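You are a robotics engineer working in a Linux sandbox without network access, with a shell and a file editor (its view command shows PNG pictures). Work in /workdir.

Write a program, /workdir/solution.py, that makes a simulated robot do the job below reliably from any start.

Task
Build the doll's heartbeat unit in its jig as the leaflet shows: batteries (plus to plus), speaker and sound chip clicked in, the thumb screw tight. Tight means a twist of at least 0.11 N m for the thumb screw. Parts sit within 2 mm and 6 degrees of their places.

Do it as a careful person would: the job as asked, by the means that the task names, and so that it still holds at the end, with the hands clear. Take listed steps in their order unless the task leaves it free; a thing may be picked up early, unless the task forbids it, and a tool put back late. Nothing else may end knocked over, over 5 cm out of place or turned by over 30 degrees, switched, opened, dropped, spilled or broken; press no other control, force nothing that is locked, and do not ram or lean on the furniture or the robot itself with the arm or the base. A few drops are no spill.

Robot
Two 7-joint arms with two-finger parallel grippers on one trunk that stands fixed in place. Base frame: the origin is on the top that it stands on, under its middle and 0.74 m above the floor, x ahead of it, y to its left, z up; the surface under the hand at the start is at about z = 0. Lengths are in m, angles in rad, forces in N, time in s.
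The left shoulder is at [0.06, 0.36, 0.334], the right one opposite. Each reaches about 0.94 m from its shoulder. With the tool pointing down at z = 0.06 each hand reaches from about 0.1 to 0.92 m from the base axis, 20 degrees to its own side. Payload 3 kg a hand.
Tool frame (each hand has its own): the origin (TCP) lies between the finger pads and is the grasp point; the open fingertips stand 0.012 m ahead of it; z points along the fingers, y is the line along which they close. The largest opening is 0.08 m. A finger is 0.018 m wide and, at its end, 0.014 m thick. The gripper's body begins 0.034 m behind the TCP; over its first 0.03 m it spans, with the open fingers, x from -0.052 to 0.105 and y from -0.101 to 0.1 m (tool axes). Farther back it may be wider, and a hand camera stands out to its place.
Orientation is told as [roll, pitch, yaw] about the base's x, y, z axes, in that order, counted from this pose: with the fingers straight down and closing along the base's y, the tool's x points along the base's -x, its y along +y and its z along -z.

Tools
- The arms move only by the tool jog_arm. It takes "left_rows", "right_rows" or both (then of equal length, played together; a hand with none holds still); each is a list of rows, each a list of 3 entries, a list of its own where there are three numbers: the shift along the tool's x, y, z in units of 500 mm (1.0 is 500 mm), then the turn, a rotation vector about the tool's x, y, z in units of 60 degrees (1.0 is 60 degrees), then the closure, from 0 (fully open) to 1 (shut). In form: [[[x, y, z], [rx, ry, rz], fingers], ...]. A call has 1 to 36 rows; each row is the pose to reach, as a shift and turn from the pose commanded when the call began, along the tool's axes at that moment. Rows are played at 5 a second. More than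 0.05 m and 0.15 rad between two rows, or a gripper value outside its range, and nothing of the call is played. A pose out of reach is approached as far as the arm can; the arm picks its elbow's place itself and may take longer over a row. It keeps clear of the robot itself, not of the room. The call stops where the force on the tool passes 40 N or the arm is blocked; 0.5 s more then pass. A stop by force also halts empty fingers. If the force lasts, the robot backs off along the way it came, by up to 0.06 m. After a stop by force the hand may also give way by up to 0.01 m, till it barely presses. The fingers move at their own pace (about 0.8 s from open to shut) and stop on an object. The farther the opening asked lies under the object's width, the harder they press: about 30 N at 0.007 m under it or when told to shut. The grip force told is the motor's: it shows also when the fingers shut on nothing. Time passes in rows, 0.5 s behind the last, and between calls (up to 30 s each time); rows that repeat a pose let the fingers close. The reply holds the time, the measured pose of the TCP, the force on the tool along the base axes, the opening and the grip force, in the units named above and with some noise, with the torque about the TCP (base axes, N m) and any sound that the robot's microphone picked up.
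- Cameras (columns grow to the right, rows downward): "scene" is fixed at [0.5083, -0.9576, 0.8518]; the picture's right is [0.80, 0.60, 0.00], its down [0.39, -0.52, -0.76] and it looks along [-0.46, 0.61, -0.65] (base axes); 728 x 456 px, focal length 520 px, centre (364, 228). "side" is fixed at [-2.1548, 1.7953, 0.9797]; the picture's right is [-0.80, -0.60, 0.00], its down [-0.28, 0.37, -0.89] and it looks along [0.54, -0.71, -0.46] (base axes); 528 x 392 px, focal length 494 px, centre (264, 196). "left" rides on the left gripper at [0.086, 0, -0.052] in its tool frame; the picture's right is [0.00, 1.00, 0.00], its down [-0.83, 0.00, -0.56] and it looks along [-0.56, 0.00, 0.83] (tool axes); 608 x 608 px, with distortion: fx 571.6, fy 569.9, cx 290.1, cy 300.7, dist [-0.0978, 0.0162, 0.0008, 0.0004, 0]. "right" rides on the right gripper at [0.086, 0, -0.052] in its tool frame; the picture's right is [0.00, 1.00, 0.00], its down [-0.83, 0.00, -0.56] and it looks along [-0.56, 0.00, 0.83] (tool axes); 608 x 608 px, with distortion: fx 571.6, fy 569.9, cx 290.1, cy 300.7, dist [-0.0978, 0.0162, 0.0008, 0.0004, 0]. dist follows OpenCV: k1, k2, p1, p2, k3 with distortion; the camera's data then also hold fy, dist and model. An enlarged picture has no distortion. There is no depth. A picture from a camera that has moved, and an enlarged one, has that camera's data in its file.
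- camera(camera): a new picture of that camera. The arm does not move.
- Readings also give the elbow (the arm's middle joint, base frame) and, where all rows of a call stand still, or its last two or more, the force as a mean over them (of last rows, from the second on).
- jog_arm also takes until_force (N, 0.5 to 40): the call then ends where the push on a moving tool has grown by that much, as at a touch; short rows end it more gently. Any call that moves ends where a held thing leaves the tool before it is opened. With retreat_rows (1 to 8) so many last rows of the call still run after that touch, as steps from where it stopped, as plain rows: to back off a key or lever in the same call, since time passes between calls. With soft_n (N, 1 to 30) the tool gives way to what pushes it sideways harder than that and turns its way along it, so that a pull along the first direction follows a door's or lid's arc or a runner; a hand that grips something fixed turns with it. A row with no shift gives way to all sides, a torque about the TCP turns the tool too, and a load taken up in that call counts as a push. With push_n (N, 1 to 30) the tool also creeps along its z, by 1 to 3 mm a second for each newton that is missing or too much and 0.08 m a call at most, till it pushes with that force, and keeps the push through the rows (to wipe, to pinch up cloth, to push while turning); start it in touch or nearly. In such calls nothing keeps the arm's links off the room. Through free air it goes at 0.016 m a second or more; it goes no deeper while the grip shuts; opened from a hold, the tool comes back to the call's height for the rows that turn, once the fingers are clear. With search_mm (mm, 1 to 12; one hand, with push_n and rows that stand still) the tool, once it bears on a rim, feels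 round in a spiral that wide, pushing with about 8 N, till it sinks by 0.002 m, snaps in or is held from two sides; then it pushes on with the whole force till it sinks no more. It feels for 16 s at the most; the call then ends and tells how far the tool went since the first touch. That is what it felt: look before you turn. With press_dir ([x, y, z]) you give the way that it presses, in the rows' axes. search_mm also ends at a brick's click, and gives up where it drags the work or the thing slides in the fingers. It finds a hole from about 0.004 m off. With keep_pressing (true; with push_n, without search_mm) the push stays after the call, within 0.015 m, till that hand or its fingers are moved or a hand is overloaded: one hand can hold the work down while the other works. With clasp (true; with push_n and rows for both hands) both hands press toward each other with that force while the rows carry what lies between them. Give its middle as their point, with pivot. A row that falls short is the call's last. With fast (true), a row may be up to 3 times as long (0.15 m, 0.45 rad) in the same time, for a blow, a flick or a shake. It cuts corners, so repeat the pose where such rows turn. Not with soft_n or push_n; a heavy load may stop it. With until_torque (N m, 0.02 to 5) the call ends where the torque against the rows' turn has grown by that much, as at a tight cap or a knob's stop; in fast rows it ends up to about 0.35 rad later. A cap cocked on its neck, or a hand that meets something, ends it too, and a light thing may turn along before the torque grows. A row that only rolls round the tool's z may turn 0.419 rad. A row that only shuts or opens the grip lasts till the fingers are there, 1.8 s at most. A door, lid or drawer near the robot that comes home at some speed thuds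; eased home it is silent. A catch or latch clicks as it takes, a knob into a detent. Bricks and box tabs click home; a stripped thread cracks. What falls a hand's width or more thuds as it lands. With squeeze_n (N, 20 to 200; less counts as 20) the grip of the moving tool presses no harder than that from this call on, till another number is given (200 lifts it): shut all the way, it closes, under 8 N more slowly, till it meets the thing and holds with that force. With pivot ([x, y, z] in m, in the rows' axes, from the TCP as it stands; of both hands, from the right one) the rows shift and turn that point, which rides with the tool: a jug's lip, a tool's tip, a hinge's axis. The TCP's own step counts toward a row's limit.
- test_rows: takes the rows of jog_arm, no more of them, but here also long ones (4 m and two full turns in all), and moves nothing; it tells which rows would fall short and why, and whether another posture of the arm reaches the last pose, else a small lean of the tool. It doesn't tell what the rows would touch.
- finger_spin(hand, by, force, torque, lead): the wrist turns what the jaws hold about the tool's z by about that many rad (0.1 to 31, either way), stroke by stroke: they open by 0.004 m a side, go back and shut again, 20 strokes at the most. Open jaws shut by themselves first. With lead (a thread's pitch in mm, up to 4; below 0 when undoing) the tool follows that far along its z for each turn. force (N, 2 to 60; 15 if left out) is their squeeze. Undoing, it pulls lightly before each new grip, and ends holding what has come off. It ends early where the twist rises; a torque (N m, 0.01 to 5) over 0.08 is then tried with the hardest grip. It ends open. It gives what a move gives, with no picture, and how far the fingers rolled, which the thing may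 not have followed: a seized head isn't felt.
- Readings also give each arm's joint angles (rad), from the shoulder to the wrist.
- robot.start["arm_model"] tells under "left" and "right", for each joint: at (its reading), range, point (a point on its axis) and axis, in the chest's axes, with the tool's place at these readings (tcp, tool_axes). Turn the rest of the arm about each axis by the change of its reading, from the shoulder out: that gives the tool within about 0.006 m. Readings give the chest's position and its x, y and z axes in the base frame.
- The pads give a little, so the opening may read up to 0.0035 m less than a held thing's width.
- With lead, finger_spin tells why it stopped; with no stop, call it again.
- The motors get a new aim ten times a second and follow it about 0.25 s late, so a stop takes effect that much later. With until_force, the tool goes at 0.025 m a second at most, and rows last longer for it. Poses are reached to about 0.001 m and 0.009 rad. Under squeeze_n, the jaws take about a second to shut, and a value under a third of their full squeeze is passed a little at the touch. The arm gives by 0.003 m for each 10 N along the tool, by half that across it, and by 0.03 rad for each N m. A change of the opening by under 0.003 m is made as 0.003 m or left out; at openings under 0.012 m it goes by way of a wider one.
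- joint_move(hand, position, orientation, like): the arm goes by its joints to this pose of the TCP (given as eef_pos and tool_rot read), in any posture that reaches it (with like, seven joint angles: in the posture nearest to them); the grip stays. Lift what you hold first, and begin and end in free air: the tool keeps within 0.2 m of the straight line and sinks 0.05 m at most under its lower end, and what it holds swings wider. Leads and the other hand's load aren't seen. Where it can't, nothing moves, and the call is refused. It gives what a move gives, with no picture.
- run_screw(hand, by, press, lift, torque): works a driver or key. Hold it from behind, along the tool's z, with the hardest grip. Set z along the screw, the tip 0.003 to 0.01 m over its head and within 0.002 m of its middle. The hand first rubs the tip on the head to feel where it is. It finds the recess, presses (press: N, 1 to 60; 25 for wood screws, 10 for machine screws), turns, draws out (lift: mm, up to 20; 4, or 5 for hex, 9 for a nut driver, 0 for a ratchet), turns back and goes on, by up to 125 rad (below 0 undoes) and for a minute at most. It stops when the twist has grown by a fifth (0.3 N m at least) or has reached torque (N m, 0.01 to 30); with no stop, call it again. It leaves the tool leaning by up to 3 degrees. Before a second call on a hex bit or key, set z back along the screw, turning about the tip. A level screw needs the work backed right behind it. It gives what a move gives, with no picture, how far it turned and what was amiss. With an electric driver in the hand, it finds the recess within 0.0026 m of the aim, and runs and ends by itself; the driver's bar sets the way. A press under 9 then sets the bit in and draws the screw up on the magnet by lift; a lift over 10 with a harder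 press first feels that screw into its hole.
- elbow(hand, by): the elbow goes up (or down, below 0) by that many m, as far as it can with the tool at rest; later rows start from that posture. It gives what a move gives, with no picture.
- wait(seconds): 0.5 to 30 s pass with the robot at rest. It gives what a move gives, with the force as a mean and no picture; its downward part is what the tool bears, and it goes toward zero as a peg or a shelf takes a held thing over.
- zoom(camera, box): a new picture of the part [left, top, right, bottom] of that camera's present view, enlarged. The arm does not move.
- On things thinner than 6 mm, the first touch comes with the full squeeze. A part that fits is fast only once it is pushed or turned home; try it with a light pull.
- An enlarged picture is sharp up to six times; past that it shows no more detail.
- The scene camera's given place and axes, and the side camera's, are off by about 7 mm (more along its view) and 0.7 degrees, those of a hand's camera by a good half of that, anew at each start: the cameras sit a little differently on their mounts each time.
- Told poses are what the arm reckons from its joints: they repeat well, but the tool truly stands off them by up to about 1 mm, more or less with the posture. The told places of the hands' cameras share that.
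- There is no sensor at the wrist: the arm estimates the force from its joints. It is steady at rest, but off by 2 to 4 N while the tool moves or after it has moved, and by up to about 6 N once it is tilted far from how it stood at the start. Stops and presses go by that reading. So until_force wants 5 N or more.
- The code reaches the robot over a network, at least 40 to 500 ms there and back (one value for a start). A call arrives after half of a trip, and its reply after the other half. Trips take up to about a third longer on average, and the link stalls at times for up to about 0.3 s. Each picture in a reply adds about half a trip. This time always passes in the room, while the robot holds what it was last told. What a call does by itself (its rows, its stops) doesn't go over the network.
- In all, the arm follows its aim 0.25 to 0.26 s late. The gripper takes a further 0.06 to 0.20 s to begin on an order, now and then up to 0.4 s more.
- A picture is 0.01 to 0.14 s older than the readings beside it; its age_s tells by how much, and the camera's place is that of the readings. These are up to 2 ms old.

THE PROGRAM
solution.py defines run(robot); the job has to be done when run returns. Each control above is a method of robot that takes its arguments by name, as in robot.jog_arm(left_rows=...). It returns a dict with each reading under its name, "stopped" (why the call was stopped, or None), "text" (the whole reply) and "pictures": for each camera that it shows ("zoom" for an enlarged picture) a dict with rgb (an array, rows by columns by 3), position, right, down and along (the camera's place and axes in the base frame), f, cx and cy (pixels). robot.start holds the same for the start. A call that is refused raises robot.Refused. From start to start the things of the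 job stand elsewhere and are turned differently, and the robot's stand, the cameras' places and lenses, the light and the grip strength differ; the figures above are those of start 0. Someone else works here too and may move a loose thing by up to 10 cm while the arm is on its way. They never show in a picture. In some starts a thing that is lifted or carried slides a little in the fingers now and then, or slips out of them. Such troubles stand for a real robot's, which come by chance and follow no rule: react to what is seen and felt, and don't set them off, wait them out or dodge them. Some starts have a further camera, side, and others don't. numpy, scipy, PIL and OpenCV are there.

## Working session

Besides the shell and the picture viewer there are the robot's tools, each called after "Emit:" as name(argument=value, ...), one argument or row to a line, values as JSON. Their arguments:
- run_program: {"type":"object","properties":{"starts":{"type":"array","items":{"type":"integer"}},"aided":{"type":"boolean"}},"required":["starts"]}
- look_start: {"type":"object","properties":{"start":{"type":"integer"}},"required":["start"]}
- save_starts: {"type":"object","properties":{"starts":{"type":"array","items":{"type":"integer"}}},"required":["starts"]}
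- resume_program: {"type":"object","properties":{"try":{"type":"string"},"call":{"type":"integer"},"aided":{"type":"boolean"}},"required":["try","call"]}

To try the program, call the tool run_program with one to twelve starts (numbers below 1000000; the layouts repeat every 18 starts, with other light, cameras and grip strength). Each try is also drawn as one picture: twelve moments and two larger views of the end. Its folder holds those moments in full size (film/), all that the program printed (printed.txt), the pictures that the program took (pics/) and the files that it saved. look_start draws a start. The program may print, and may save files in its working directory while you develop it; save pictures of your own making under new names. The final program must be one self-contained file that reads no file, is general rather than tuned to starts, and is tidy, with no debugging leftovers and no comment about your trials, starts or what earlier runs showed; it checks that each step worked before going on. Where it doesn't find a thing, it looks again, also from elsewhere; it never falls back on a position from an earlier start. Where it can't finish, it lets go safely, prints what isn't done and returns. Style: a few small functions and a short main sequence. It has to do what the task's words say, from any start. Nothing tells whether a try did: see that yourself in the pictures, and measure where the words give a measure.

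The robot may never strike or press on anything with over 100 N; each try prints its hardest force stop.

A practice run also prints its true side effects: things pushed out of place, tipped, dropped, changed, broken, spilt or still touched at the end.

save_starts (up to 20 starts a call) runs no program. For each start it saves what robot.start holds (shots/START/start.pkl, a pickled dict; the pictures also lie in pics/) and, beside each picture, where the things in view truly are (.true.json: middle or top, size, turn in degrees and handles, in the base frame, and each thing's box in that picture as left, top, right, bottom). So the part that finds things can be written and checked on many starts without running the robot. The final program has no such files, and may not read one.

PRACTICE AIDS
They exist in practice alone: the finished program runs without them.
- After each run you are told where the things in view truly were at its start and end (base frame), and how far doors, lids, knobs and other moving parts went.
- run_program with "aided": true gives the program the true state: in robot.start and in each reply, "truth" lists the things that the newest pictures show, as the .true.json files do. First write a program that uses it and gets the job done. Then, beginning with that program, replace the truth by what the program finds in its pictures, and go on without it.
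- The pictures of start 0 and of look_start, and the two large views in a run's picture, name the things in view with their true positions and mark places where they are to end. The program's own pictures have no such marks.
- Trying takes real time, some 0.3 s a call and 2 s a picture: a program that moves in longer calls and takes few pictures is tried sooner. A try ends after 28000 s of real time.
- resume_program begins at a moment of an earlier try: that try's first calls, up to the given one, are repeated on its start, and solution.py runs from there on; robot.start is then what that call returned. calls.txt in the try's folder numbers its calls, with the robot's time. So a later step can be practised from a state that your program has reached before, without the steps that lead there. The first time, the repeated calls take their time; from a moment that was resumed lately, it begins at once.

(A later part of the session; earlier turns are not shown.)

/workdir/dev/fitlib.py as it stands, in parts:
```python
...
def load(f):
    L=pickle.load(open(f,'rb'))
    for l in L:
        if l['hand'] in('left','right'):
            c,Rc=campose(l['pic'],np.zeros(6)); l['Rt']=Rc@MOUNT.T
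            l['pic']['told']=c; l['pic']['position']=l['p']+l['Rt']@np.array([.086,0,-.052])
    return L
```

```bash
cd /workdir; ls; ls runs dev; cat dev/lib2.py
```

```text
dev
pics
runs
shots
solution.py
start0
dev:
cal3.pkl
ex1.py
ex2.py
ex3.py
ex4.py
ex5.py
ex6.py
ex7.py
ex8.py
ex9.py
fitlib.py
g1.py
g10.py
g2.py
g3.py
g4.py
g5.py
g6.py
g7.py
g8.py
g9.py
kin.py
lib0.py
lib1.py
lib2.py
models.py
mont.py
o
pl.pkl
pr.pkl
x1.pkl

runs:
002_start3
003_start3
004_start3
005_start3
006_start3
007_start3
008_start3
009_start3
010_start0
010_start1
010_start21
010_start3
010_start39
011_start3
012_start3
import numpy as np, pickle, time
from scipy.spatial.transform import Rotation as Rot
R0=np.diag([-1.,1,-1])
np.set_printoptions(precision=1,suppress=True,linewidth=200)
def rpy(r,p,y): return Rot.from_euler('xyz',[r,p,y],degrees=True).as_matrix()@R0
LOG=[]; OUT=open('out.txt','w')
def log(*a): print(*a,file=OUT,flush=True)
STD=('time','left_','right_','chest','head','left joints','right joints','stopped')
class Arm:
    "mm; tracks the commanded pose"
    n=0
    def __init__(s,robot,name):
        s.robot,s.name=robot,name; s.read(robot.start); s.grip=1. if robot.start[name+'_grip_force']>5 else max(0,1-s.w/80)
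        s.cp,s.cR=s.p.copy(),s.R.copy()
    def read(s,r):
        s.r=r; n=s.name
        s.p=np.array(r[n+'_eef_pos'])*1e3; s.R=Rot.from_euler('xyz',r[n+'_tool_rot']).as_matrix()@R0
        s.w=r[n+'_grip_width']*1e3; s.F=np.array(r[n+'_contact_force']); s.q=np.array(r[n+'_joint angles'])
    def rep(s,tag):
        r=s.r; Arm.n+=1
        if tag is not None: log(Arm.n,s.name[0],tag,'p',s.p,'rot',np.degrees(r[s.name+'_tool_rot']),'F',s.F,'w %.1f'%s.w,'g',r[s.name+'_grip_force'],(r['stopped'] or '')[:90],' | '.join(l for l in r['text'].split('\n') if not l.startswith(STD)))
    def play(s,poses,tag='',**kw):
        rows=[[list(s.cR.T@(p-s.cp)/500),list(Rot.from_matrix(s.cR.T@R).as_rotvec()/(np.pi/3)),s.grip] for p,R in poses]
        s.read(s.robot.jog_arm(**{s.name+'_rows':rows},**kw)); s.rep(tag)
        p,R=poses[-1]; st=s.r['stopped']
        if st and 'line' in st:
            d=(p-s.cp)/np.linalg.norm(p-s.cp); s.cp=s.cp+d*(d@(s.p-s.cp)); s.cR=R
        elif st or 'push_n' in kw: s.cp,s.cR=s.p.copy(),s.R.copy()
        else: s.cp,s.cR=np.array(p,float),R
    def move(s,p=None,R=None,w=None,step=40,hold=0,**kw):
        if w is not None: s.grip=1-w/80
        p=s.cp if p is None else np.array(p,float); R=s.cR if R is None else R
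        rv=Rot.from_matrix(R@s.cR.T).as_rotvec()
        n=int(max(1,np.ceil(np.linalg.norm(p-s.cp)/step),np.ceil(np.linalg.norm(rv)/0.14)))
        s.play([(s.cp+(p-s.cp)*k/n,Rot.from_rotvec(rv*k/n).as_matrix()@s.cR) for k in list(range(1,n+1))+[n]*hold],**kw)
    def rel(s,d=(0,0,0),**kw): s.move(s.cp+d,**kw)
    def fine(s,p,R,tol=.2,n=8):
        p=np.array(p,float); s.move(p,R,hold=1,tag=None)
        for k in range(n):
            e=s.p-p; a=np.degrees(Rot.from_matrix(s.R@R.T).as_rotvec()[2])
            bad=abs(e)>[tol,tol,.7]; ba=abs(a)>.16
            if not bad.any() and not ba: break
            c=s.cp-e*np.where(abs(e)>.6,.8,.25*bad); cR=Rot.from_euler('z',-a*(.8 if abs(a)>.35 else .25*ba),degrees=True).as_matrix()@s.cR
            hop=(c+bad*np.array([2,2,0]),Rot.from_euler('z',1.2*ba,degrees=True).as_matrix()@cR)
            s.play([hop,hop,(c,cR),(c,cR)],tag=None)
        log(Arm.n,'fine',k,s.p,'err',s.p-p,'cmd off',s.cp-p,np.degrees(Rot.from_matrix(s.R@R.T).as_rotvec()))
    def jm(s,p,R):
        p=np.array(p)/1e3; sg=1 if s.name=='right' else -1
        az=np.arctan2(p[1]+sg*.36,p[0]-.06); e=Rot.from_matrix(R@R0).as_euler('xyz')
        s.read(s.robot.joint_move(hand=s.name,position=[float(a) for a in p],orientation=[float(a) for a in e],like=[sg*az,0.0,0,2.3,0,0.9,sg*(az-e[2])])); s.rep(None)
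        s.cp,s.cR=p*1e3,R
    def wait(s,t=.5): s.read(s.robot.wait(seconds=t)); s.rep('wait')
    def snap(s,tag,box=None):
        r=s.robot.camera(camera=s.name) if box is None else s.robot.zoom(camera=s.name,box=box)
        pic=r['pictures'][s.name if box is None else 'zoom']; Arm.n+=1
        LOG.append(dict(tag=tag,hand=s.name,pic=pic,p=s.p/1e3,R=s.R.copy(),q=s.q.copy(),w=s.w/1e3,truth=r.get('truth')))
        pickle.dump(LOG,open('log.pkl','wb'))
        log(Arm.n,'snap',len(LOG)-1,tag,[(t['name'][-7:],t['centre'],t['yaw'],t['tilt']) for t in r.get('truth') or [] if abs(t['centre'][0]-s.p[0]/1e3)<.04 and abs(t['centre'][1]-s.p[1]/1e3)<.06])
```

```bash
cd /workdir; cat dev/ex9.py; cat dev/fitlib.py; cat dev/models.py; cat dev/mont.py; cat dev/o; ls runs/012_start3; tail -70 runs/012_start3/calls.txt | cut -c1-250
```

```text
J=np.array([290.0,-59.7,8])
def inhand(L,name):
    t=[t for t in L.robot.camera(camera=L.name)['truth'] if name in t['name']]; Arm.n+=1
    if not t: log('not seen'); return
    t=t[0];d=np.array(t['centre'])*1e3-L.p; log('   in hand',name,d,t['yaw'],t['tilt'],L.w); return d
def run(robot):
    L,R=Arm(robot,'left'),Arm(robot,'right')
    Y=rpy(0,0,-90); L.cR=Y
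    L.rel([0,0,4.5],tag='relax');L.rel(w=30,hold=3,tag='open'); L.move(J+[0,0,70],tag=None); L.snap('look')
    S=np.array([199.8,-3.6,0])
    L.move(S+[0,0,70],w=34,tag=None); L.fine(S+[0,0,30],Y,.3); L.rel(w=0,hold=4,tag='shut'); L.snap('shut')
    L.rel([0,0,30],step=10,tag='lift'); inhand(L,'chip'); L.snap('z',[190,408,390,608])
    L.move(J+[2,-49.4,52]); L.snap('over'); inhand(L,'chip')
    L.fine(J+[2,-49.4,38],Y); L.snap('over2')
    L.rel([0,0,-12],step=1,until_force=6,tag='down'); L.snap('down')
    for k in range(5): L.rel([0,0,-1.5],hold=2,tag='push')
    L.snap('pushed')
    L.rel([0,0,5],tag='relax');L.rel(w=30,hold=3,tag='open'); L.move(J+[0,-20,80],tag=None); L.snap('look')
    L.move([300,100,250],tag=None);L.jm([300,680,370],rpy(0,0,30))
    R.jm([300,0,250],rpy(0,0,90))
    Rc=rpy(0,0,90+13.04); S=np.array([236.4,155.6,0])
    R.move(S+[0,0,80],Rc,w=76); R.fine(S+[0,0,24],Rc,.4); R.rel(w=0,hold=4,tag='shut'); R.snap('shut')
    R.rel([0,0,42],step=10,tag='lift'); inhand(R,'lid')
    Y=rpy(0,0,90); K=np.array([289.9,-60.1,8])
    R.move(K+[0,0,58],Y); R.snap('over'); inhand(R,'lid')
    R.fine(K+[0,0,54],Y)
    R.rel([0,0,-32],step=2,until_force=6,tag='down'); R.snap('down')
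    for k in range(3): R.rel([0,0,-1.5],hold=2,tag='push')
    R.rel([0,0,4],tag='relax');R.rel(w=70,hold=3,tag='open'); R.move(K+[0,0,90],tag=None); R.snap('look')
import numpy as np, pickle, cv2
from scipy.spatial.transform import Rotation as Rot
from scipy.optimize import least_squares
from scipy.ndimage import map_coordinates, gaussian_filter
from mont import mont
np.set_printoptions(precision=3,suppress=True,linewidth=200)
def campose(pic,cal):
    Rc=np.array([pic['right'],pic['down'],pic['along']]).T
    U,_,V=np.linalg.svd(Rc);Rc=U@V
    return np.array(pic['position'])+Rc@cal[:3]*1e-3, Rc@Rot.from_rotvec(cal[3:6]*1e-3).as_matrix()
def proj(pic,cal,P):
    c,Rc=campose(pic,cal); q=(P-c)@Rc; x=q[:,0]/q[:,2]; y=q[:,1]/q[:,2]
    if 'dist' in pic:
        k1,k2,p1,p2,k3=pic['dist']; r2=np.minimum(x*x+y*y,2); g=1+k1*r2+k2*r2*r2
        x,y=x*g+2*p1*x*y+p2*(r2+2*x*x), y*g+p1*(r2+2*y*y)+2*p2*x*y
    return np.c_[x*pic['f']+pic['cx']-.5, y*pic.get('fy',pic['f'])+pic['cy']-.5]
def ray(pic,cal,uv):
    uv=np.array(uv,float).reshape(-1,2)+.5
    K=np.array([[pic['f'],0,pic['cx']],[0,pic.get('fy',pic['f']),pic['cy']],[0,0,1]])
    n=cv2.undistortPoints(uv.reshape(-1,1,2),K,np.array(pic.get('dist',np.zeros(5)),float)).reshape(-1,2)
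    c,Rc=campose(pic,cal); return c,np.c_[n,np.ones(len(n))]@Rc.T
def onplane(pic,cal,uv,z):
    c,d=ray(pic,cal,uv); return c+d*((z-c[2])/d[:,2])[:,None]
def seg(a,b,n=None,face=None,m=.1):
    a,b=np.array(a,float),np.array(b,float)
    n=n or 10; t=np.linspace(m,1-m,n)[:,None]
    return a+(b-a)*t, np.tile((b-a)/np.linalg.norm(b-a),(n,1)), np.tile(face if face is not None else [0,0,1],(n,1))
def circ(x,y,z,r,n=24,face=0):
    a=np.arange(n)*2*np.pi/n; c,s,o=np.cos(a),np.sin(a),np.zeros(n)
    return np.c_[x+r*c,y+r*s,z+o],np.c_[-s,c,o],(np.c_[c,s,o]*face if face else np.c_[o,o,o+1])
def rect(x,y,z,hx,hy,face=0,n=10,m=.1):
    c=[(x-hx,y-hy,z),(x+hx,y-hy,z),(x+hx,y+hy,z),(x-hx,y+hy,z)];N=np.array([(0,-1,0),(1,0,0),(0,1,0),(-1,0,0)])
    return cat([seg(c[i],c[(i+1)%4],n,N[i]*face if face else None,m) for i in range(4)])
def cat(l): return tuple(np.vstack([a[i] for a in l]) for i in range(3))
def place(m,x,y,z,yaw):
    R=Rot.from_euler('z',yaw,degrees=True).as_matrix()
    return (m[0]@R.T+[x,y,z])*1e-3,m[1]@R.T,m[2]@R.T
def search(pic,cal,m,rng,sig=0.8):
    P,T,N=m; c,_=campose(pic,cal)
    uv=proj(pic,cal,P); t=proj(pic,cal,P+T*1e-4)-uv; t/=np.linalg.norm(t,axis=1)[:,None]+1e-12; n=np.c_[-t[:,1],t[:,0]]
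    key='_s%g'%sig
    if key not in pic: pic[key]=gaussian_filter(pic['rgb'].astype(np.float32),(sig,sig,0))
    im=pic[key]; s=np.arange(-rng-1,rng+1.01,.25)
    G=0
    prof=np.zeros((len(P),len(s),3))
    for o in(-1,0,1):
        q=uv[:,None]+n[:,None]*s[None,:,None]+t[:,None]*o
        for k in range(3): prof[...,k]+=map_coordinates(im[...,k],[q[...,1],q[...,0]],order=1)/3
    g=np.linalg.norm(prof[:,8:]-prof[:,:-8],axis=2)/2; s=s[4:-4]
    w=g*np.exp(-.5*(s/rng)**2); i=np.clip(w.argmax(1),1,len(s)-2); r=np.arange(len(P))
    a,b,cc=g[r,i-1],g[r,i],g[r,i+1]; off=s[i]+.25*np.clip((a-cc)/(2*(a-2*b+cc)-1e-9),-1,1)
    H,W=im.shape[:2]
    ok=(b>1.5)&(i>1)&(i<len(s)-2)&(uv[:,0]>5)&(uv[:,0]<W-5)&(uv[:,1]>5)&(uv[:,1]<H-5)&(((c-P)*N).sum(1)>0.01)
    if 'dist' in pic and 'nomask' not in pic: ok&=~((uv[:,1]>470)&((uv[:,0]<95)|(uv[:,0]>505)))
    return ok,uv+n*off[:,None],n
def fit(views,build,p0,free,rngs=(10,6,4,3,2,2),prior={},verbose=True,shift=0.3):
    "views: list of (pic, hand, objects); build(p,obj)->model in world"
    p=dict(p0)
    for k in range(len(views)):
        for a in 'xyz': p.setdefault(f's{k}{a}',0.)
    free=list(free)+([f's{k}{a}' for k in range(len(views)) for a in 'xyz'] if shift else [])
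    prior=dict(prior); prior.update({f:(0,shift) for f in free if f[0]=='s' and f[1].isdigit()})
    cal=lambda p,h: np.array([p.get(h+str(i),0.) for i in range(6)])
    def models(p):
        c={}
        out=[]
        for k,(pic,h,objs) in enumerate(views):
            for o in objs:
                if o not in c: c[o]=build(p,o)
            m=cat([c[o] for o in objs]); out.append((m[0]+np.array([p[f's{k}{a}'] for a in 'xyz'])*1e-3,m[1],m[2]))
        return out
    for rng in rngs:
        obs=[search(pic,cal(p,h),m,rng*max(1,pic['f']/572)**.7,max(.8,rng/5)) for (pic,h,_),m in zip(views,models(p))]
        def res(x):
            q=dict(p);q.update(zip(free,x))
            r=[(((proj(pic,cal(q,h),m[0])-uv)*n).sum(1))[ok]/max(1,pic['f']/572)**.5 for (pic,h,_),m,(ok,uv,n) in zip(views,models(q),obs)]
            return np.concatenate(r+[[(q[k]-a)/b*.5 for k,(a,b) in prior.items()]])
        r=least_squares(res,[p[k] for k in free],loss='soft_l1' if rng>3 else 'cauchy',f_scale=rng/5,max_nfev=12)
        p.update(zip(free,r.x))
    if verbose:
        sd=np.sqrt(np.diag(np.linalg.pinv(r.jac.T@r.jac)))*.4
        print('median res',np.median(abs(r.fun)).round(3),len(r.fun))
        print(', '.join(f'{k}={p[k]:.2f}({s:.2f})' for k,s in zip(free,sd) if not(k[0]=='s' and k[1].isdigit())))
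        if shift: print('shifts',[tuple(round(float(p[f's{k}{a}']),2) for a in 'xyz') for k in range(len(views))])
    ims=[]
    for (pic,h,_),m,(ok,uv,n) in zip(views,models(p),obs):
        im=pic['rgb'].copy()
        for u,o,v in zip(proj(pic,cal(p,h),m[0]),ok,uv):
            if o: cv2.circle(im,tuple(int(round(a*16)) for a in u),14,(0,255,0) if np.linalg.norm(u-v)<.8 else (255,0,255),-1,cv2.LINE_AA,4)
        ims.append(im)
    return p,ims
_a=np.arcsin(0.5623)
MOUNT=np.array([[0,1,0],[-np.cos(_a),0,-np.sin(_a)],[-np.sin(_a),0,np.cos(_a)]]).T
def load(f):
    L=pickle.load(open(f,'rb'))
    for l in L:
        if l['hand'] in('left','right'):
            c,Rc=campose(l['pic'],np.zeros(6)); l['Rt']=Rc@MOUNT.T
            l['pic']['told']=c; l['pic']['position']=l['p']+l['Rt']@np.array([.086,0,-.052])
    return L
from fitlib import *
P0=dict(jx=290,jy=-60,jz=0,ja=0,jsx=38,jsy=82,jsz=9.5,jsr=4,jpx=30.3,jpy=68.8,jrz=11,jrt=5,jgap=23,jhx=45,jhy=89,jtz=8,
 cx=354,cy=141,cz=0,ca=-13,cbx=29.5,cby=68,cbz=4,cwx=26,cwy=64.5,cwz=10,cwt=3,cpz=28,cpr=5,cph=2.2,csx=16,csy1=-55,csy2=-13,csz=10,csr=3.5,ckx=12,cky1=7,cky2=60,ckz=15,ckw=4,cfz=4,
 cqx1=15,cqx2=-10,cqy=16.5,cqa=4.5,cqb=1.3,cmx1=12.5,cmx2=-12.5,cmy=51,
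 lx=236,ly=155,lz=0,la=13,lhx=29.5,lhy=68,lh=28,lhr=2.4,
 bx=326,by=-217,bz=14,ba=2,bhx=20,bhy=26,bt=2,bkx=-15.5,bky=21,bkr=2.2,brx=2,bry=10,bri=11.4,bro=14,brz=7,bsx=2,bsy=-16,bsax=12,bsay=6,bsbx=9.5,bsby=3.5,bsz=7,
 hx=200,hy=-4,hz=0,ha=0,hhx=11,hhy=6,ht=27,hb=16, tx=200,ty=-20,thx=17,thy=34,tz=14,ta=0,
 wx=200,wy=-37,wr=9.7,wz=24, px=222,py=-195,pr=11,pz=14,pri=9.9)
def build(p,o):
    g=type('g',(),p)
    if o=='jig':
        l=[circ(a*g.jsx,b*g.jsy,g.jsz,g.jsr,12) for a in(1,-1) for b in(1,-1)]
        for b in(1,-1):
            l+=[seg((-g.jpx,b*g.jpy,g.jrz),(g.jpx,b*g.jpy,g.jrz),12),seg((-g.jpx,b*(g.jpy+g.jrt),g.jrz),(g.jpx,b*(g.jpy+g.jrt),g.jrz),12)]
            for a in(1,-1):
                l+=[seg((a*g.jpx,b*g.jgap,g.jrz),(a*g.jpx,b*g.jpy,g.jrz)),seg((a*(g.jpx+g.jrt),b*g.jgap,g.jrz),(a*(g.jpx+g.jrt),b*g.jpy,g.jrz))]
        l+=[rect(0,0,g.jtz,g.jhx,g.jhy,-1,16)]
        return place(cat(l),g.jx,g.jy,g.jz,g.ja)
    if o=='case':
        l=[rect(0,0,g.cbz,g.cbx,g.cby,0,20),rect(0,0,g.cwz,g.cwx,g.cwy,0,20),rect(0,0,g.cwz,g.cwx-g.cwt,g.cwy-g.cwt,0,20),circ(0,0,g.cpz,g.cpr),circ(0,0,g.cpz,g.cph)]
        l+=[circ(a*g.csx,y,g.csz,g.csr,12) for a in(1,-1) for y in(g.csy1,g.csy2)]
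        for x in(g.cqx1,g.cqx2): l+=[rect(x,g.cqy,g.cfz,g.cqa,g.cqb,0,2,.1),rect(x,g.cqy,g.cfz,g.cqb,g.cqa,0,2,.1)]
        for x in(g.cmx1,g.cmx2): l+=[rect(x,g.cmy,g.cfz,1,3.5,0,3,.2)]
        return place(cat(l),g.cx,g.cy,g.cz,g.ca)
    if o=='lid':
        return place(cat([rect(0,0,g.lh,g.lhx,g.lhy,0,20),rect(0,0,0,g.lhx,g.lhy,1,20),circ(0,0,g.lh,g.lhr)]),g.lx,g.ly,g.lz,g.la)
    if o=='board':
        l=[rect(0,0,g.bt,g.bhx,g.bhy,0,16),circ(g.bkx,g.bky,g.bt,g.bkr,12),circ(g.bkx,-g.bky,g.bt,g.bkr,12),circ(g.brx,g.bry,g.brz,g.bri,32),circ(g.brx,g.bry,g.brz,g.bro,32),rect(g.bsx,g.bsy,g.bsz,g.bsax,g.bsay),rect(g.bsx,g.bsy,g.bsz,g.bsbx,g.bsby)]
        return place(cat(l),g.bx,g.by,g.bz,g.ba)
    if o=='chip':
        return place(cat([rect(0,0,g.ht,g.hhx,g.hhy),rect(0,0,g.hb,g.hhx,g.hhy,1)]),g.hx,g.hy,g.hz,g.ha)
    if o=='block':
        return place(cat([rect(0,0,g.tz,g.thx,g.thy),rect(0,0,0,g.thx,g.thy,1)]),g.tx,g.ty,0,g.ta)
    if o=='screw': return place(circ(0,0,g.wz,g.wr,48),g.wx,g.wy,0,0)
    if o=='spk': return place(cat([circ(0,0,g.pz,g.pr,48),circ(0,0,g.pz,g.pri,48),circ(0,0,0,g.pr,48,1)]),g.px,g.py,0,0)
def keys(s): return [k for k in P0 if k[0]==s]
import sys,pickle,numpy as np
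from PIL import Image,ImageDraw
def mont(ims,out,cols=2,size=None,labels=None):
    ims=[Image.fromarray(i) if isinstance(i,np.ndarray) else i for i in ims]
    if size: ims=[i.resize(size,Image.LANCZOS) for i in ims]
    W=max(i.size[0] for i in ims);H=max(i.size[1] for i in ims)
    im=Image.new('RGB',(W*cols,H*((len(ims)+cols-1)//cols)))
    d=ImageDraw.Draw(im)
    for k,i in enumerate(ims):
        im.paste(i,((k%cols)*W,(k//cols)*H))
        if labels: d.text(((k%cols)*W+3,(k//cols)*H+3),str(labels[k]),fill=(255,255,0))
    im.save(out)
if __name__=='__main__':
    L=pickle.load(open(sys.argv[1],'rb'))
    if len(sys.argv)==2:
        print([(i,l['tag']) for i,l in enumerate(L)])
    else:
        idx=[int(a) for a in sys.argv[2:]]
        mont([L[i]['pic']['rgb'] for i in idx],'/tmp/a.png',2,labels=[(i,L[i]['tag']) for i in idx])
#!/bin/bash
cd /workdir/runs; d=${1:-$(ls -d * | tail -1)}; echo $d; cut -c1-${2:-330} $d/out.txt
calls.txt
film
film.png
log.pkl
out.txt
pics
printed.txt
solution.py
126 165.0 s jog_arm
127 166.3 s jog_arm
128 167.6 s jog_arm
129 168.9 s jog_arm
130 170.2 s jog_arm
131 170.4 s camera
132 171.4 s jog_arm
133 173.7 s jog_arm
134 174.8 s jog_arm
135 175.0 s camera
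136 176.4 s jog_arm
137 177.6 s jog_arm
138 179.2 s jog_arm
139 180.7 s jog_arm
140 182.2 s jog_arm
141 184.0 s jog_arm
142 184.2 s camera
143 185.7 s jog_arm
144 185.9 s camera
145 186.2 s zoom
146 187.8 s jog_arm
147 188.0 s camera
148 188.3 s camera
149 189.5 s jog_arm
150 191.0 s jog_arm
151 192.5 s jog_arm
152 194.0 s jog_arm
153 195.5 s jog_arm
154 197.0 s jog_arm
155 198.5 s jog_arm
156 200.0 s jog_arm
157 201.5 s jog_arm
158 201.7 s camera
159 204.7 s jog_arm
160 204.9 s camera
161 206.4 s jog_arm
162 207.7 s jog_arm
163 209.0 s jog_arm
164 210.3 s jog_arm
165 211.6 s jog_arm
166 211.8 s camera
167 212.8 s jog_arm
168 214.6 s jog_arm
169 215.6 s jog_arm
170 215.8 s camera
171 218.0 s jog_arm
172 221.8 s joint_move
173 225.8 s joint_move
174 227.7 s jog_arm
175 229.0 s jog_arm
176 230.5 s jog_arm
177 232.0 s jog_arm
178 234.1 s jog_arm
179 234.3 s camera
180 236.1 s jog_arm
181 236.3 s camera
182 238.6 s jog_arm
183 238.8 s camera
184 239.1 s camera
185 240.2 s jog_arm
186 241.8 s jog_arm
187 245.4 s jog_arm
188 245.6 s camera
189 247.0 s jog_arm
190 248.3 s jog_arm
191 249.6 s jog_arm
192 250.5 s jog_arm
193 252.7 s jog_arm
194 253.8 s jog_arm
195 254.0 s camera
```

```bash
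cd /workdir; head -12 runs/012_start3/out.txt | cut -c1-330; cat runs/012_start3/printed.txt | head -20; tail -12 runs/011_start3/out.txt | cut -c1-300; nproc; free -g
```

```text
1 l relax p [ 273.  -115.8   36.8] rot [  0.3  -0.2 -90. ] F [-0.4  0.3  7.4] w 0.0 g 22.4  
2 l open p [ 272.8 -115.6   37. ] rot [  0.2  -0.1 -90. ] F [0.9 0.4 1.1] w 30.0 g 0.0  
4 snap 0 look [('at case', [0.29, -0.06, 0.022], -90.0, 0), ('t board', [0.291, -0.094, 0.022], -90.0, 0), ('battery', [0.278, -0.027, 0.019], -90.0, 3), ('battery', [0.303, -0.027, 0.019], -90.0, 2)]
9 fine 3 [199.8  -3.7  29.5] err [ 0.  -0.1 -0.5] cmd off [ 0.2 -0.5 -0. ] [ 0.3 -0.1 -0. ]
10 l shut p [199.8  -3.6  29.5] rot [  0.1   0.3 -90. ] F [-0.2  1.4  0.2] w 21.1 g 28.0  stops so far: 1, the hardest at 109 N
11 snap 1 shut [('nd chip', [0.2, -0.004, 0.019], -90.0, 0), ('b screw', [0.2, -0.037, 0.015], -90.0, 0)]
12 l lift p [199.6  -3.3  59.6] rot [  0.    0.3 -90. ] F [-0.5  0.6  0.3] w 21.1 g 28.2  stops so far: 1, the hardest at 109 N
   in hand chip [ 0.4 -0.7 -9.6] -90.0 0 21.1
14 snap 2 z [('nd chip', [0.2, -0.004, 0.05], -90.0, 0), ('b screw', [0.2, -0.037, 0.015], -90.0, 0)]
15 l  p [ 291.8 -108.7   60. ] rot [  0.    0.4 -90. ] F [-1.1  1.7  0.1] w 21.1 g 28.2  stops so far: 1, the hardest at 109 N
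16 snap 3 over [('at case', [0.29, -0.06, 0.022], -90.0, 0), ('t board', [0.291, -0.094, 0.022], -90.0, 0), ('nd chip', [0.292, -0.109, 0.05], -90.0, 0)]
   in hand chip [  0.2  -0.3 -10. ] -90.0 0 21.1
34 snap 6 over [('at case', [0.29, -0.06, 0.022], -90.0, 0), ('t board', [0.29, -0.093, 0.022], -90.0, 0), ('battery', [0.277, -0.026, 0.019], -90.0, 3), ('battery', [0.303, -0.026, 0.019], -90.0, 2), ('speaker', [0.291, -0.084, 0.043], -106.0, 0)]
   in hand speaker [ -0.4   0.3 -12.7] -106.0 0 20.2
40 fine 4 [291.7 -84.1  46.5] err [-0.2  0.  -0.5] cmd off [0.1 0.5 0. ] [ 0.1 -0.2 -0. ]
41 snap 7 over2 [('at case', [0.29, -0.06, 0.022], -90.0, 0), ('t board', [0.29, -0.093, 0.022], -90.0, 0), ('battery', [0.277, -0.026, 0.019], -90.0, 3), ('battery', [0.303, -0.026, 0.019], -90.0, 2), ('speaker', [0.292, -0.083, 0.034], -106.0, 0)]
42 l down p [292.  -84.2  41.6] rot [  0.2   0.1 -90. ] F [-0.5 -0.5  1.8] w 20.2 g 27.9 stopped in row 9 (left hand): the force on the tool changed by as much as was asked; the c 
43 snap 8 down [('at case', [0.29, -0.06, 0.022], -90.0, 0), ('t board', [0.29, -0.093, 0.022], -90.0, 0), ('battery', [0.277, -0.026, 0.019], -90.0, 3), ('battery', [0.303, -0.026, 0.019], -90.0, 2), ('speaker', [0.292, -0.084, 0.029], -106.0, 0)]
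44 l push p [292.1 -84.4  41.5] rot [  0.2   0.  -90. ] F [-0.5 -0.4  3.4] w 20.2 g 28.1  
45 l push p [292.3 -84.3  41.4] rot [  0.3  -0.1 -90. ] F [-0.6 -0.6  7.5] w 20.2 g 28.4  
46 l push p [292.4 -84.8  41.3] rot [  0.2   0.  -89.9] F [-1.8  1.1 10.6] w 20.2 g 28.0  
47 l push p [292.3 -84.9  40. ] rot [  0.2  -0.1 -90. ] F [-2.   1.  12.9] w 20.2 g 27.5  heard: snap
48 l push p [292.6 -85.2  40. ] rot [  0.2  -0.1 -90. ] F [-1.8  1.1 14.9] w 20.2 g 27.8  
49 snap 9 pushed [('at case', [0.291, -0.06, 0.022], -90.0, 0), ('t board', [0.291, -0.094, 0.022], -89.0, 0), ('battery', [0.278, -0.027, 0.019], -90.0, 3), ('battery', [0.303, -0.027, 0.019], -90.0, 2), ('speaker', [0.293, -0.084, 0.027], -106.0, 0)]
2
               total        used        free      shared  buff/cache   available
Mem:               3           0           3           0           0           3
Swap:              0           0           0
```

View /workdir/runs/012_start3/film.png

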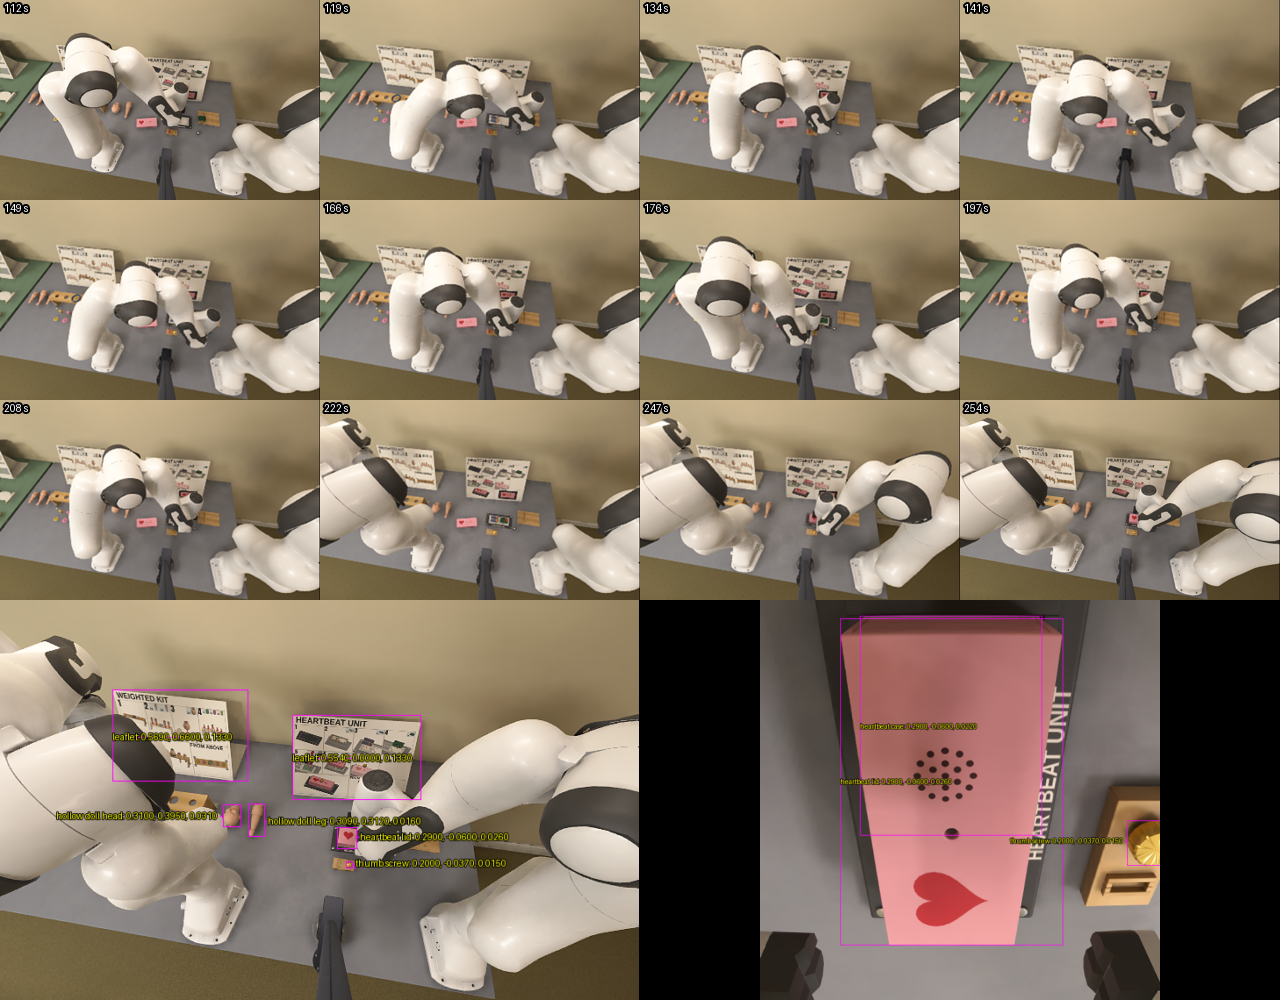

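```bash
cd /workdir; paste <(cut -c1-30 runs/011_start3/calls.txt) <(cut -c1-30 runs/012_start3/calls.txt) | sed -n '78,133p' | column -t | awk '{print $1,$2,$4,"|",$6}' | paste - - - ; ls runs/012_start3/film runs/012_start3/pics | head -50; cat runs/012_start3/printed.txt | head
```

```text
runs/012_start3/film:
00_112s.png
01_119s.png
02_134s.png
03_141s.png
04_149s.png
05_166s.png
06_176s.png
07_197s.png
08_208s.png
09_222s.png
10_247s.png
11_254s.png

runs/012_start3/pics:
161_left.json
161_left.png
165_left.json
165_left.png
173_left.json
173_left.png
175_left.json
175_left.png
177_zoom.json
177_zoom.png
179_left.json
179_left.png
180_left.json
180_left.png
191_left.json
191_left.png
193_left.json
193_left.png
200_left.json
200_left.png
204_left.json
204_left.png
215_right.json
215_right.png
217_right.json
217_right.png
219_right.json
219_right.png
220_right.json
220_right.png
224_right.json
224_right.png
232_right.json
232_right.pngbash: column: command not found
```

```bash
cd /workdir; paste <(awk '{print $1,$2}' runs/011_start3/calls.txt) <(awk '{print $2,substr($4,1,4)}' runs/012_start3/calls.txt) | sed -n '80,133p' | tr '\t' ' ' | paste - - - - - -
```

```text
80 111.3 111.3 jog_	81 112.5 112.5 jog_	82 112.7 112.7 came	83 114.5 114.5 jog_	84 115.8 115.8 jog_	85 117.3 117.3 jog_
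86 118.8 118.8 jog_	87 120.3 120.3 jog_	88 121.8 121.8 jog_	89 123.3 123.3 jog_	90 124.8 124.8 jog_	91 126.9 126.9 jog_
92 127.1 127.1 came	93 128.7 128.7 jog_	94 128.9 128.9 came	95 130.5 130.5 jog_	96 130.7 130.7 came	97 131.0 131.0 came
98 132.2 132.2 jog_	99 133.7 133.7 jog_	100 133.9 133.9 came	101 136.4 136.4 jog_	102 136.6 136.6 came	103 138.4 138.4 jog_
104 139.5 139.5 jog_	105 139.7 139.7 came	106 141.3 141.3 jog_	107 142.6 142.6 jog_	108 144.1 144.1 jog_	109 145.6 145.6 jog_
110 147.2 147.2 jog_	111 149.1 149.1 jog_	112 149.3 149.3 came	113 150.8 150.8 jog_	114 151.1 151.1 came	115 152.7 152.4 jog_
116 152.9 152.6 came	117 153.2 152.9 came	118 154.4 154.1 jog_	119 155.9 155.6 jog_	120 157.4 157.1 jog_	121 158.9 158.7 jog_
122 160.4 160.2 jog_	123 160.7 160.4 came	124 163.3 163.4 jog_	125 163.5 163.6 came	126 164.9 165.0 jog_	127 166.2 166.3 jog_
128 167.5 167.6 jog_	129 168.8 168.9 jog_	130 170.1 170.2 jog_	131 170.3 170.4 came	 171.4 jog_	 173.7 jog_
```

View /workdir/runs/012_start3/film/06_176s.png

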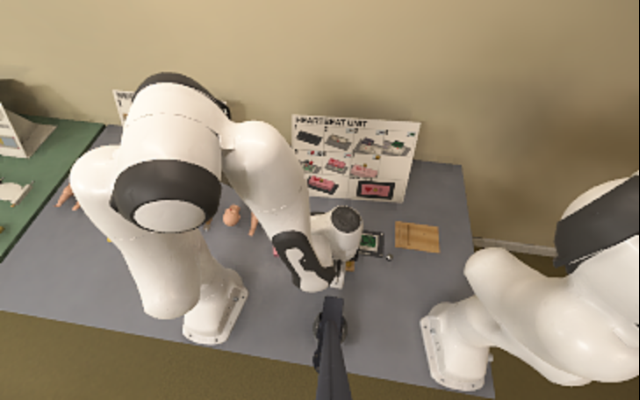

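```bash
cd /workdir/dev
cat ex6.py | head -30; python3 - <<E
import json
for t in json.load(open('/workdir/shots/3/pics/000_scene.true.json')): print(t)
E
ls /workdir/shots/3 /workdir/shots/3/pics
```

```text
J=np.array([289.85,-59.5,8])
def run(robot):
    L,R=Arm(robot,'left'),Arm(robot,'right')
    R.move([300,-100,250],tag=None); R.jm([300,-680,370],rpy(0,0,-30))
    Y=rpy(0,0,-90)
    L.jm([320,-150,250],Y)
    for bx,sx in((318,-12.5),(362,12.5)):
        L.move([bx,-305,70],w=24,tag=None); L.snap('pre')
        L.fine([bx,-304.6,21.5],Y,.3); L.rel(w=0,hold=4,tag='shut'); L.snap('shut')
        L.rel([0,0,50],step=10,tag='lift'); L.snap('lifted')
        L.move(J+[sx,33.4,62]); L.snap('over')
        L.fine(J+[sx,33.4,33],Y); L.snap('over2')
        L.rel([0,0,-16],step=1,until_force=8,tag='down'); L.wait(); L.snap('down')
        L.rel(w=18,hold=3,tag='open'); L.rel([0,0,25],tag=None); L.snap('released')
        L.rel(w=0,hold=3,tag=None)
        L.rel([0,0,-25],step=2,until_force=6,tag='touch')
        for k in range(5): L.rel([0,0,-2],hold=2,tag='push')
        L.rel([0,0,60],tag=None); L.snap('after')
time_s
things
/workdir/shots/3:
pics
start.pkl

/workdir/shots/3/pics:
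000_left.json
000_left.png
000_left.true.json
000_right.json
000_right.png
000_right.true.json
000_scene.json
000_scene.png
000_scene.true.json
000_side.json
000_side.png
000_side.true.json
```

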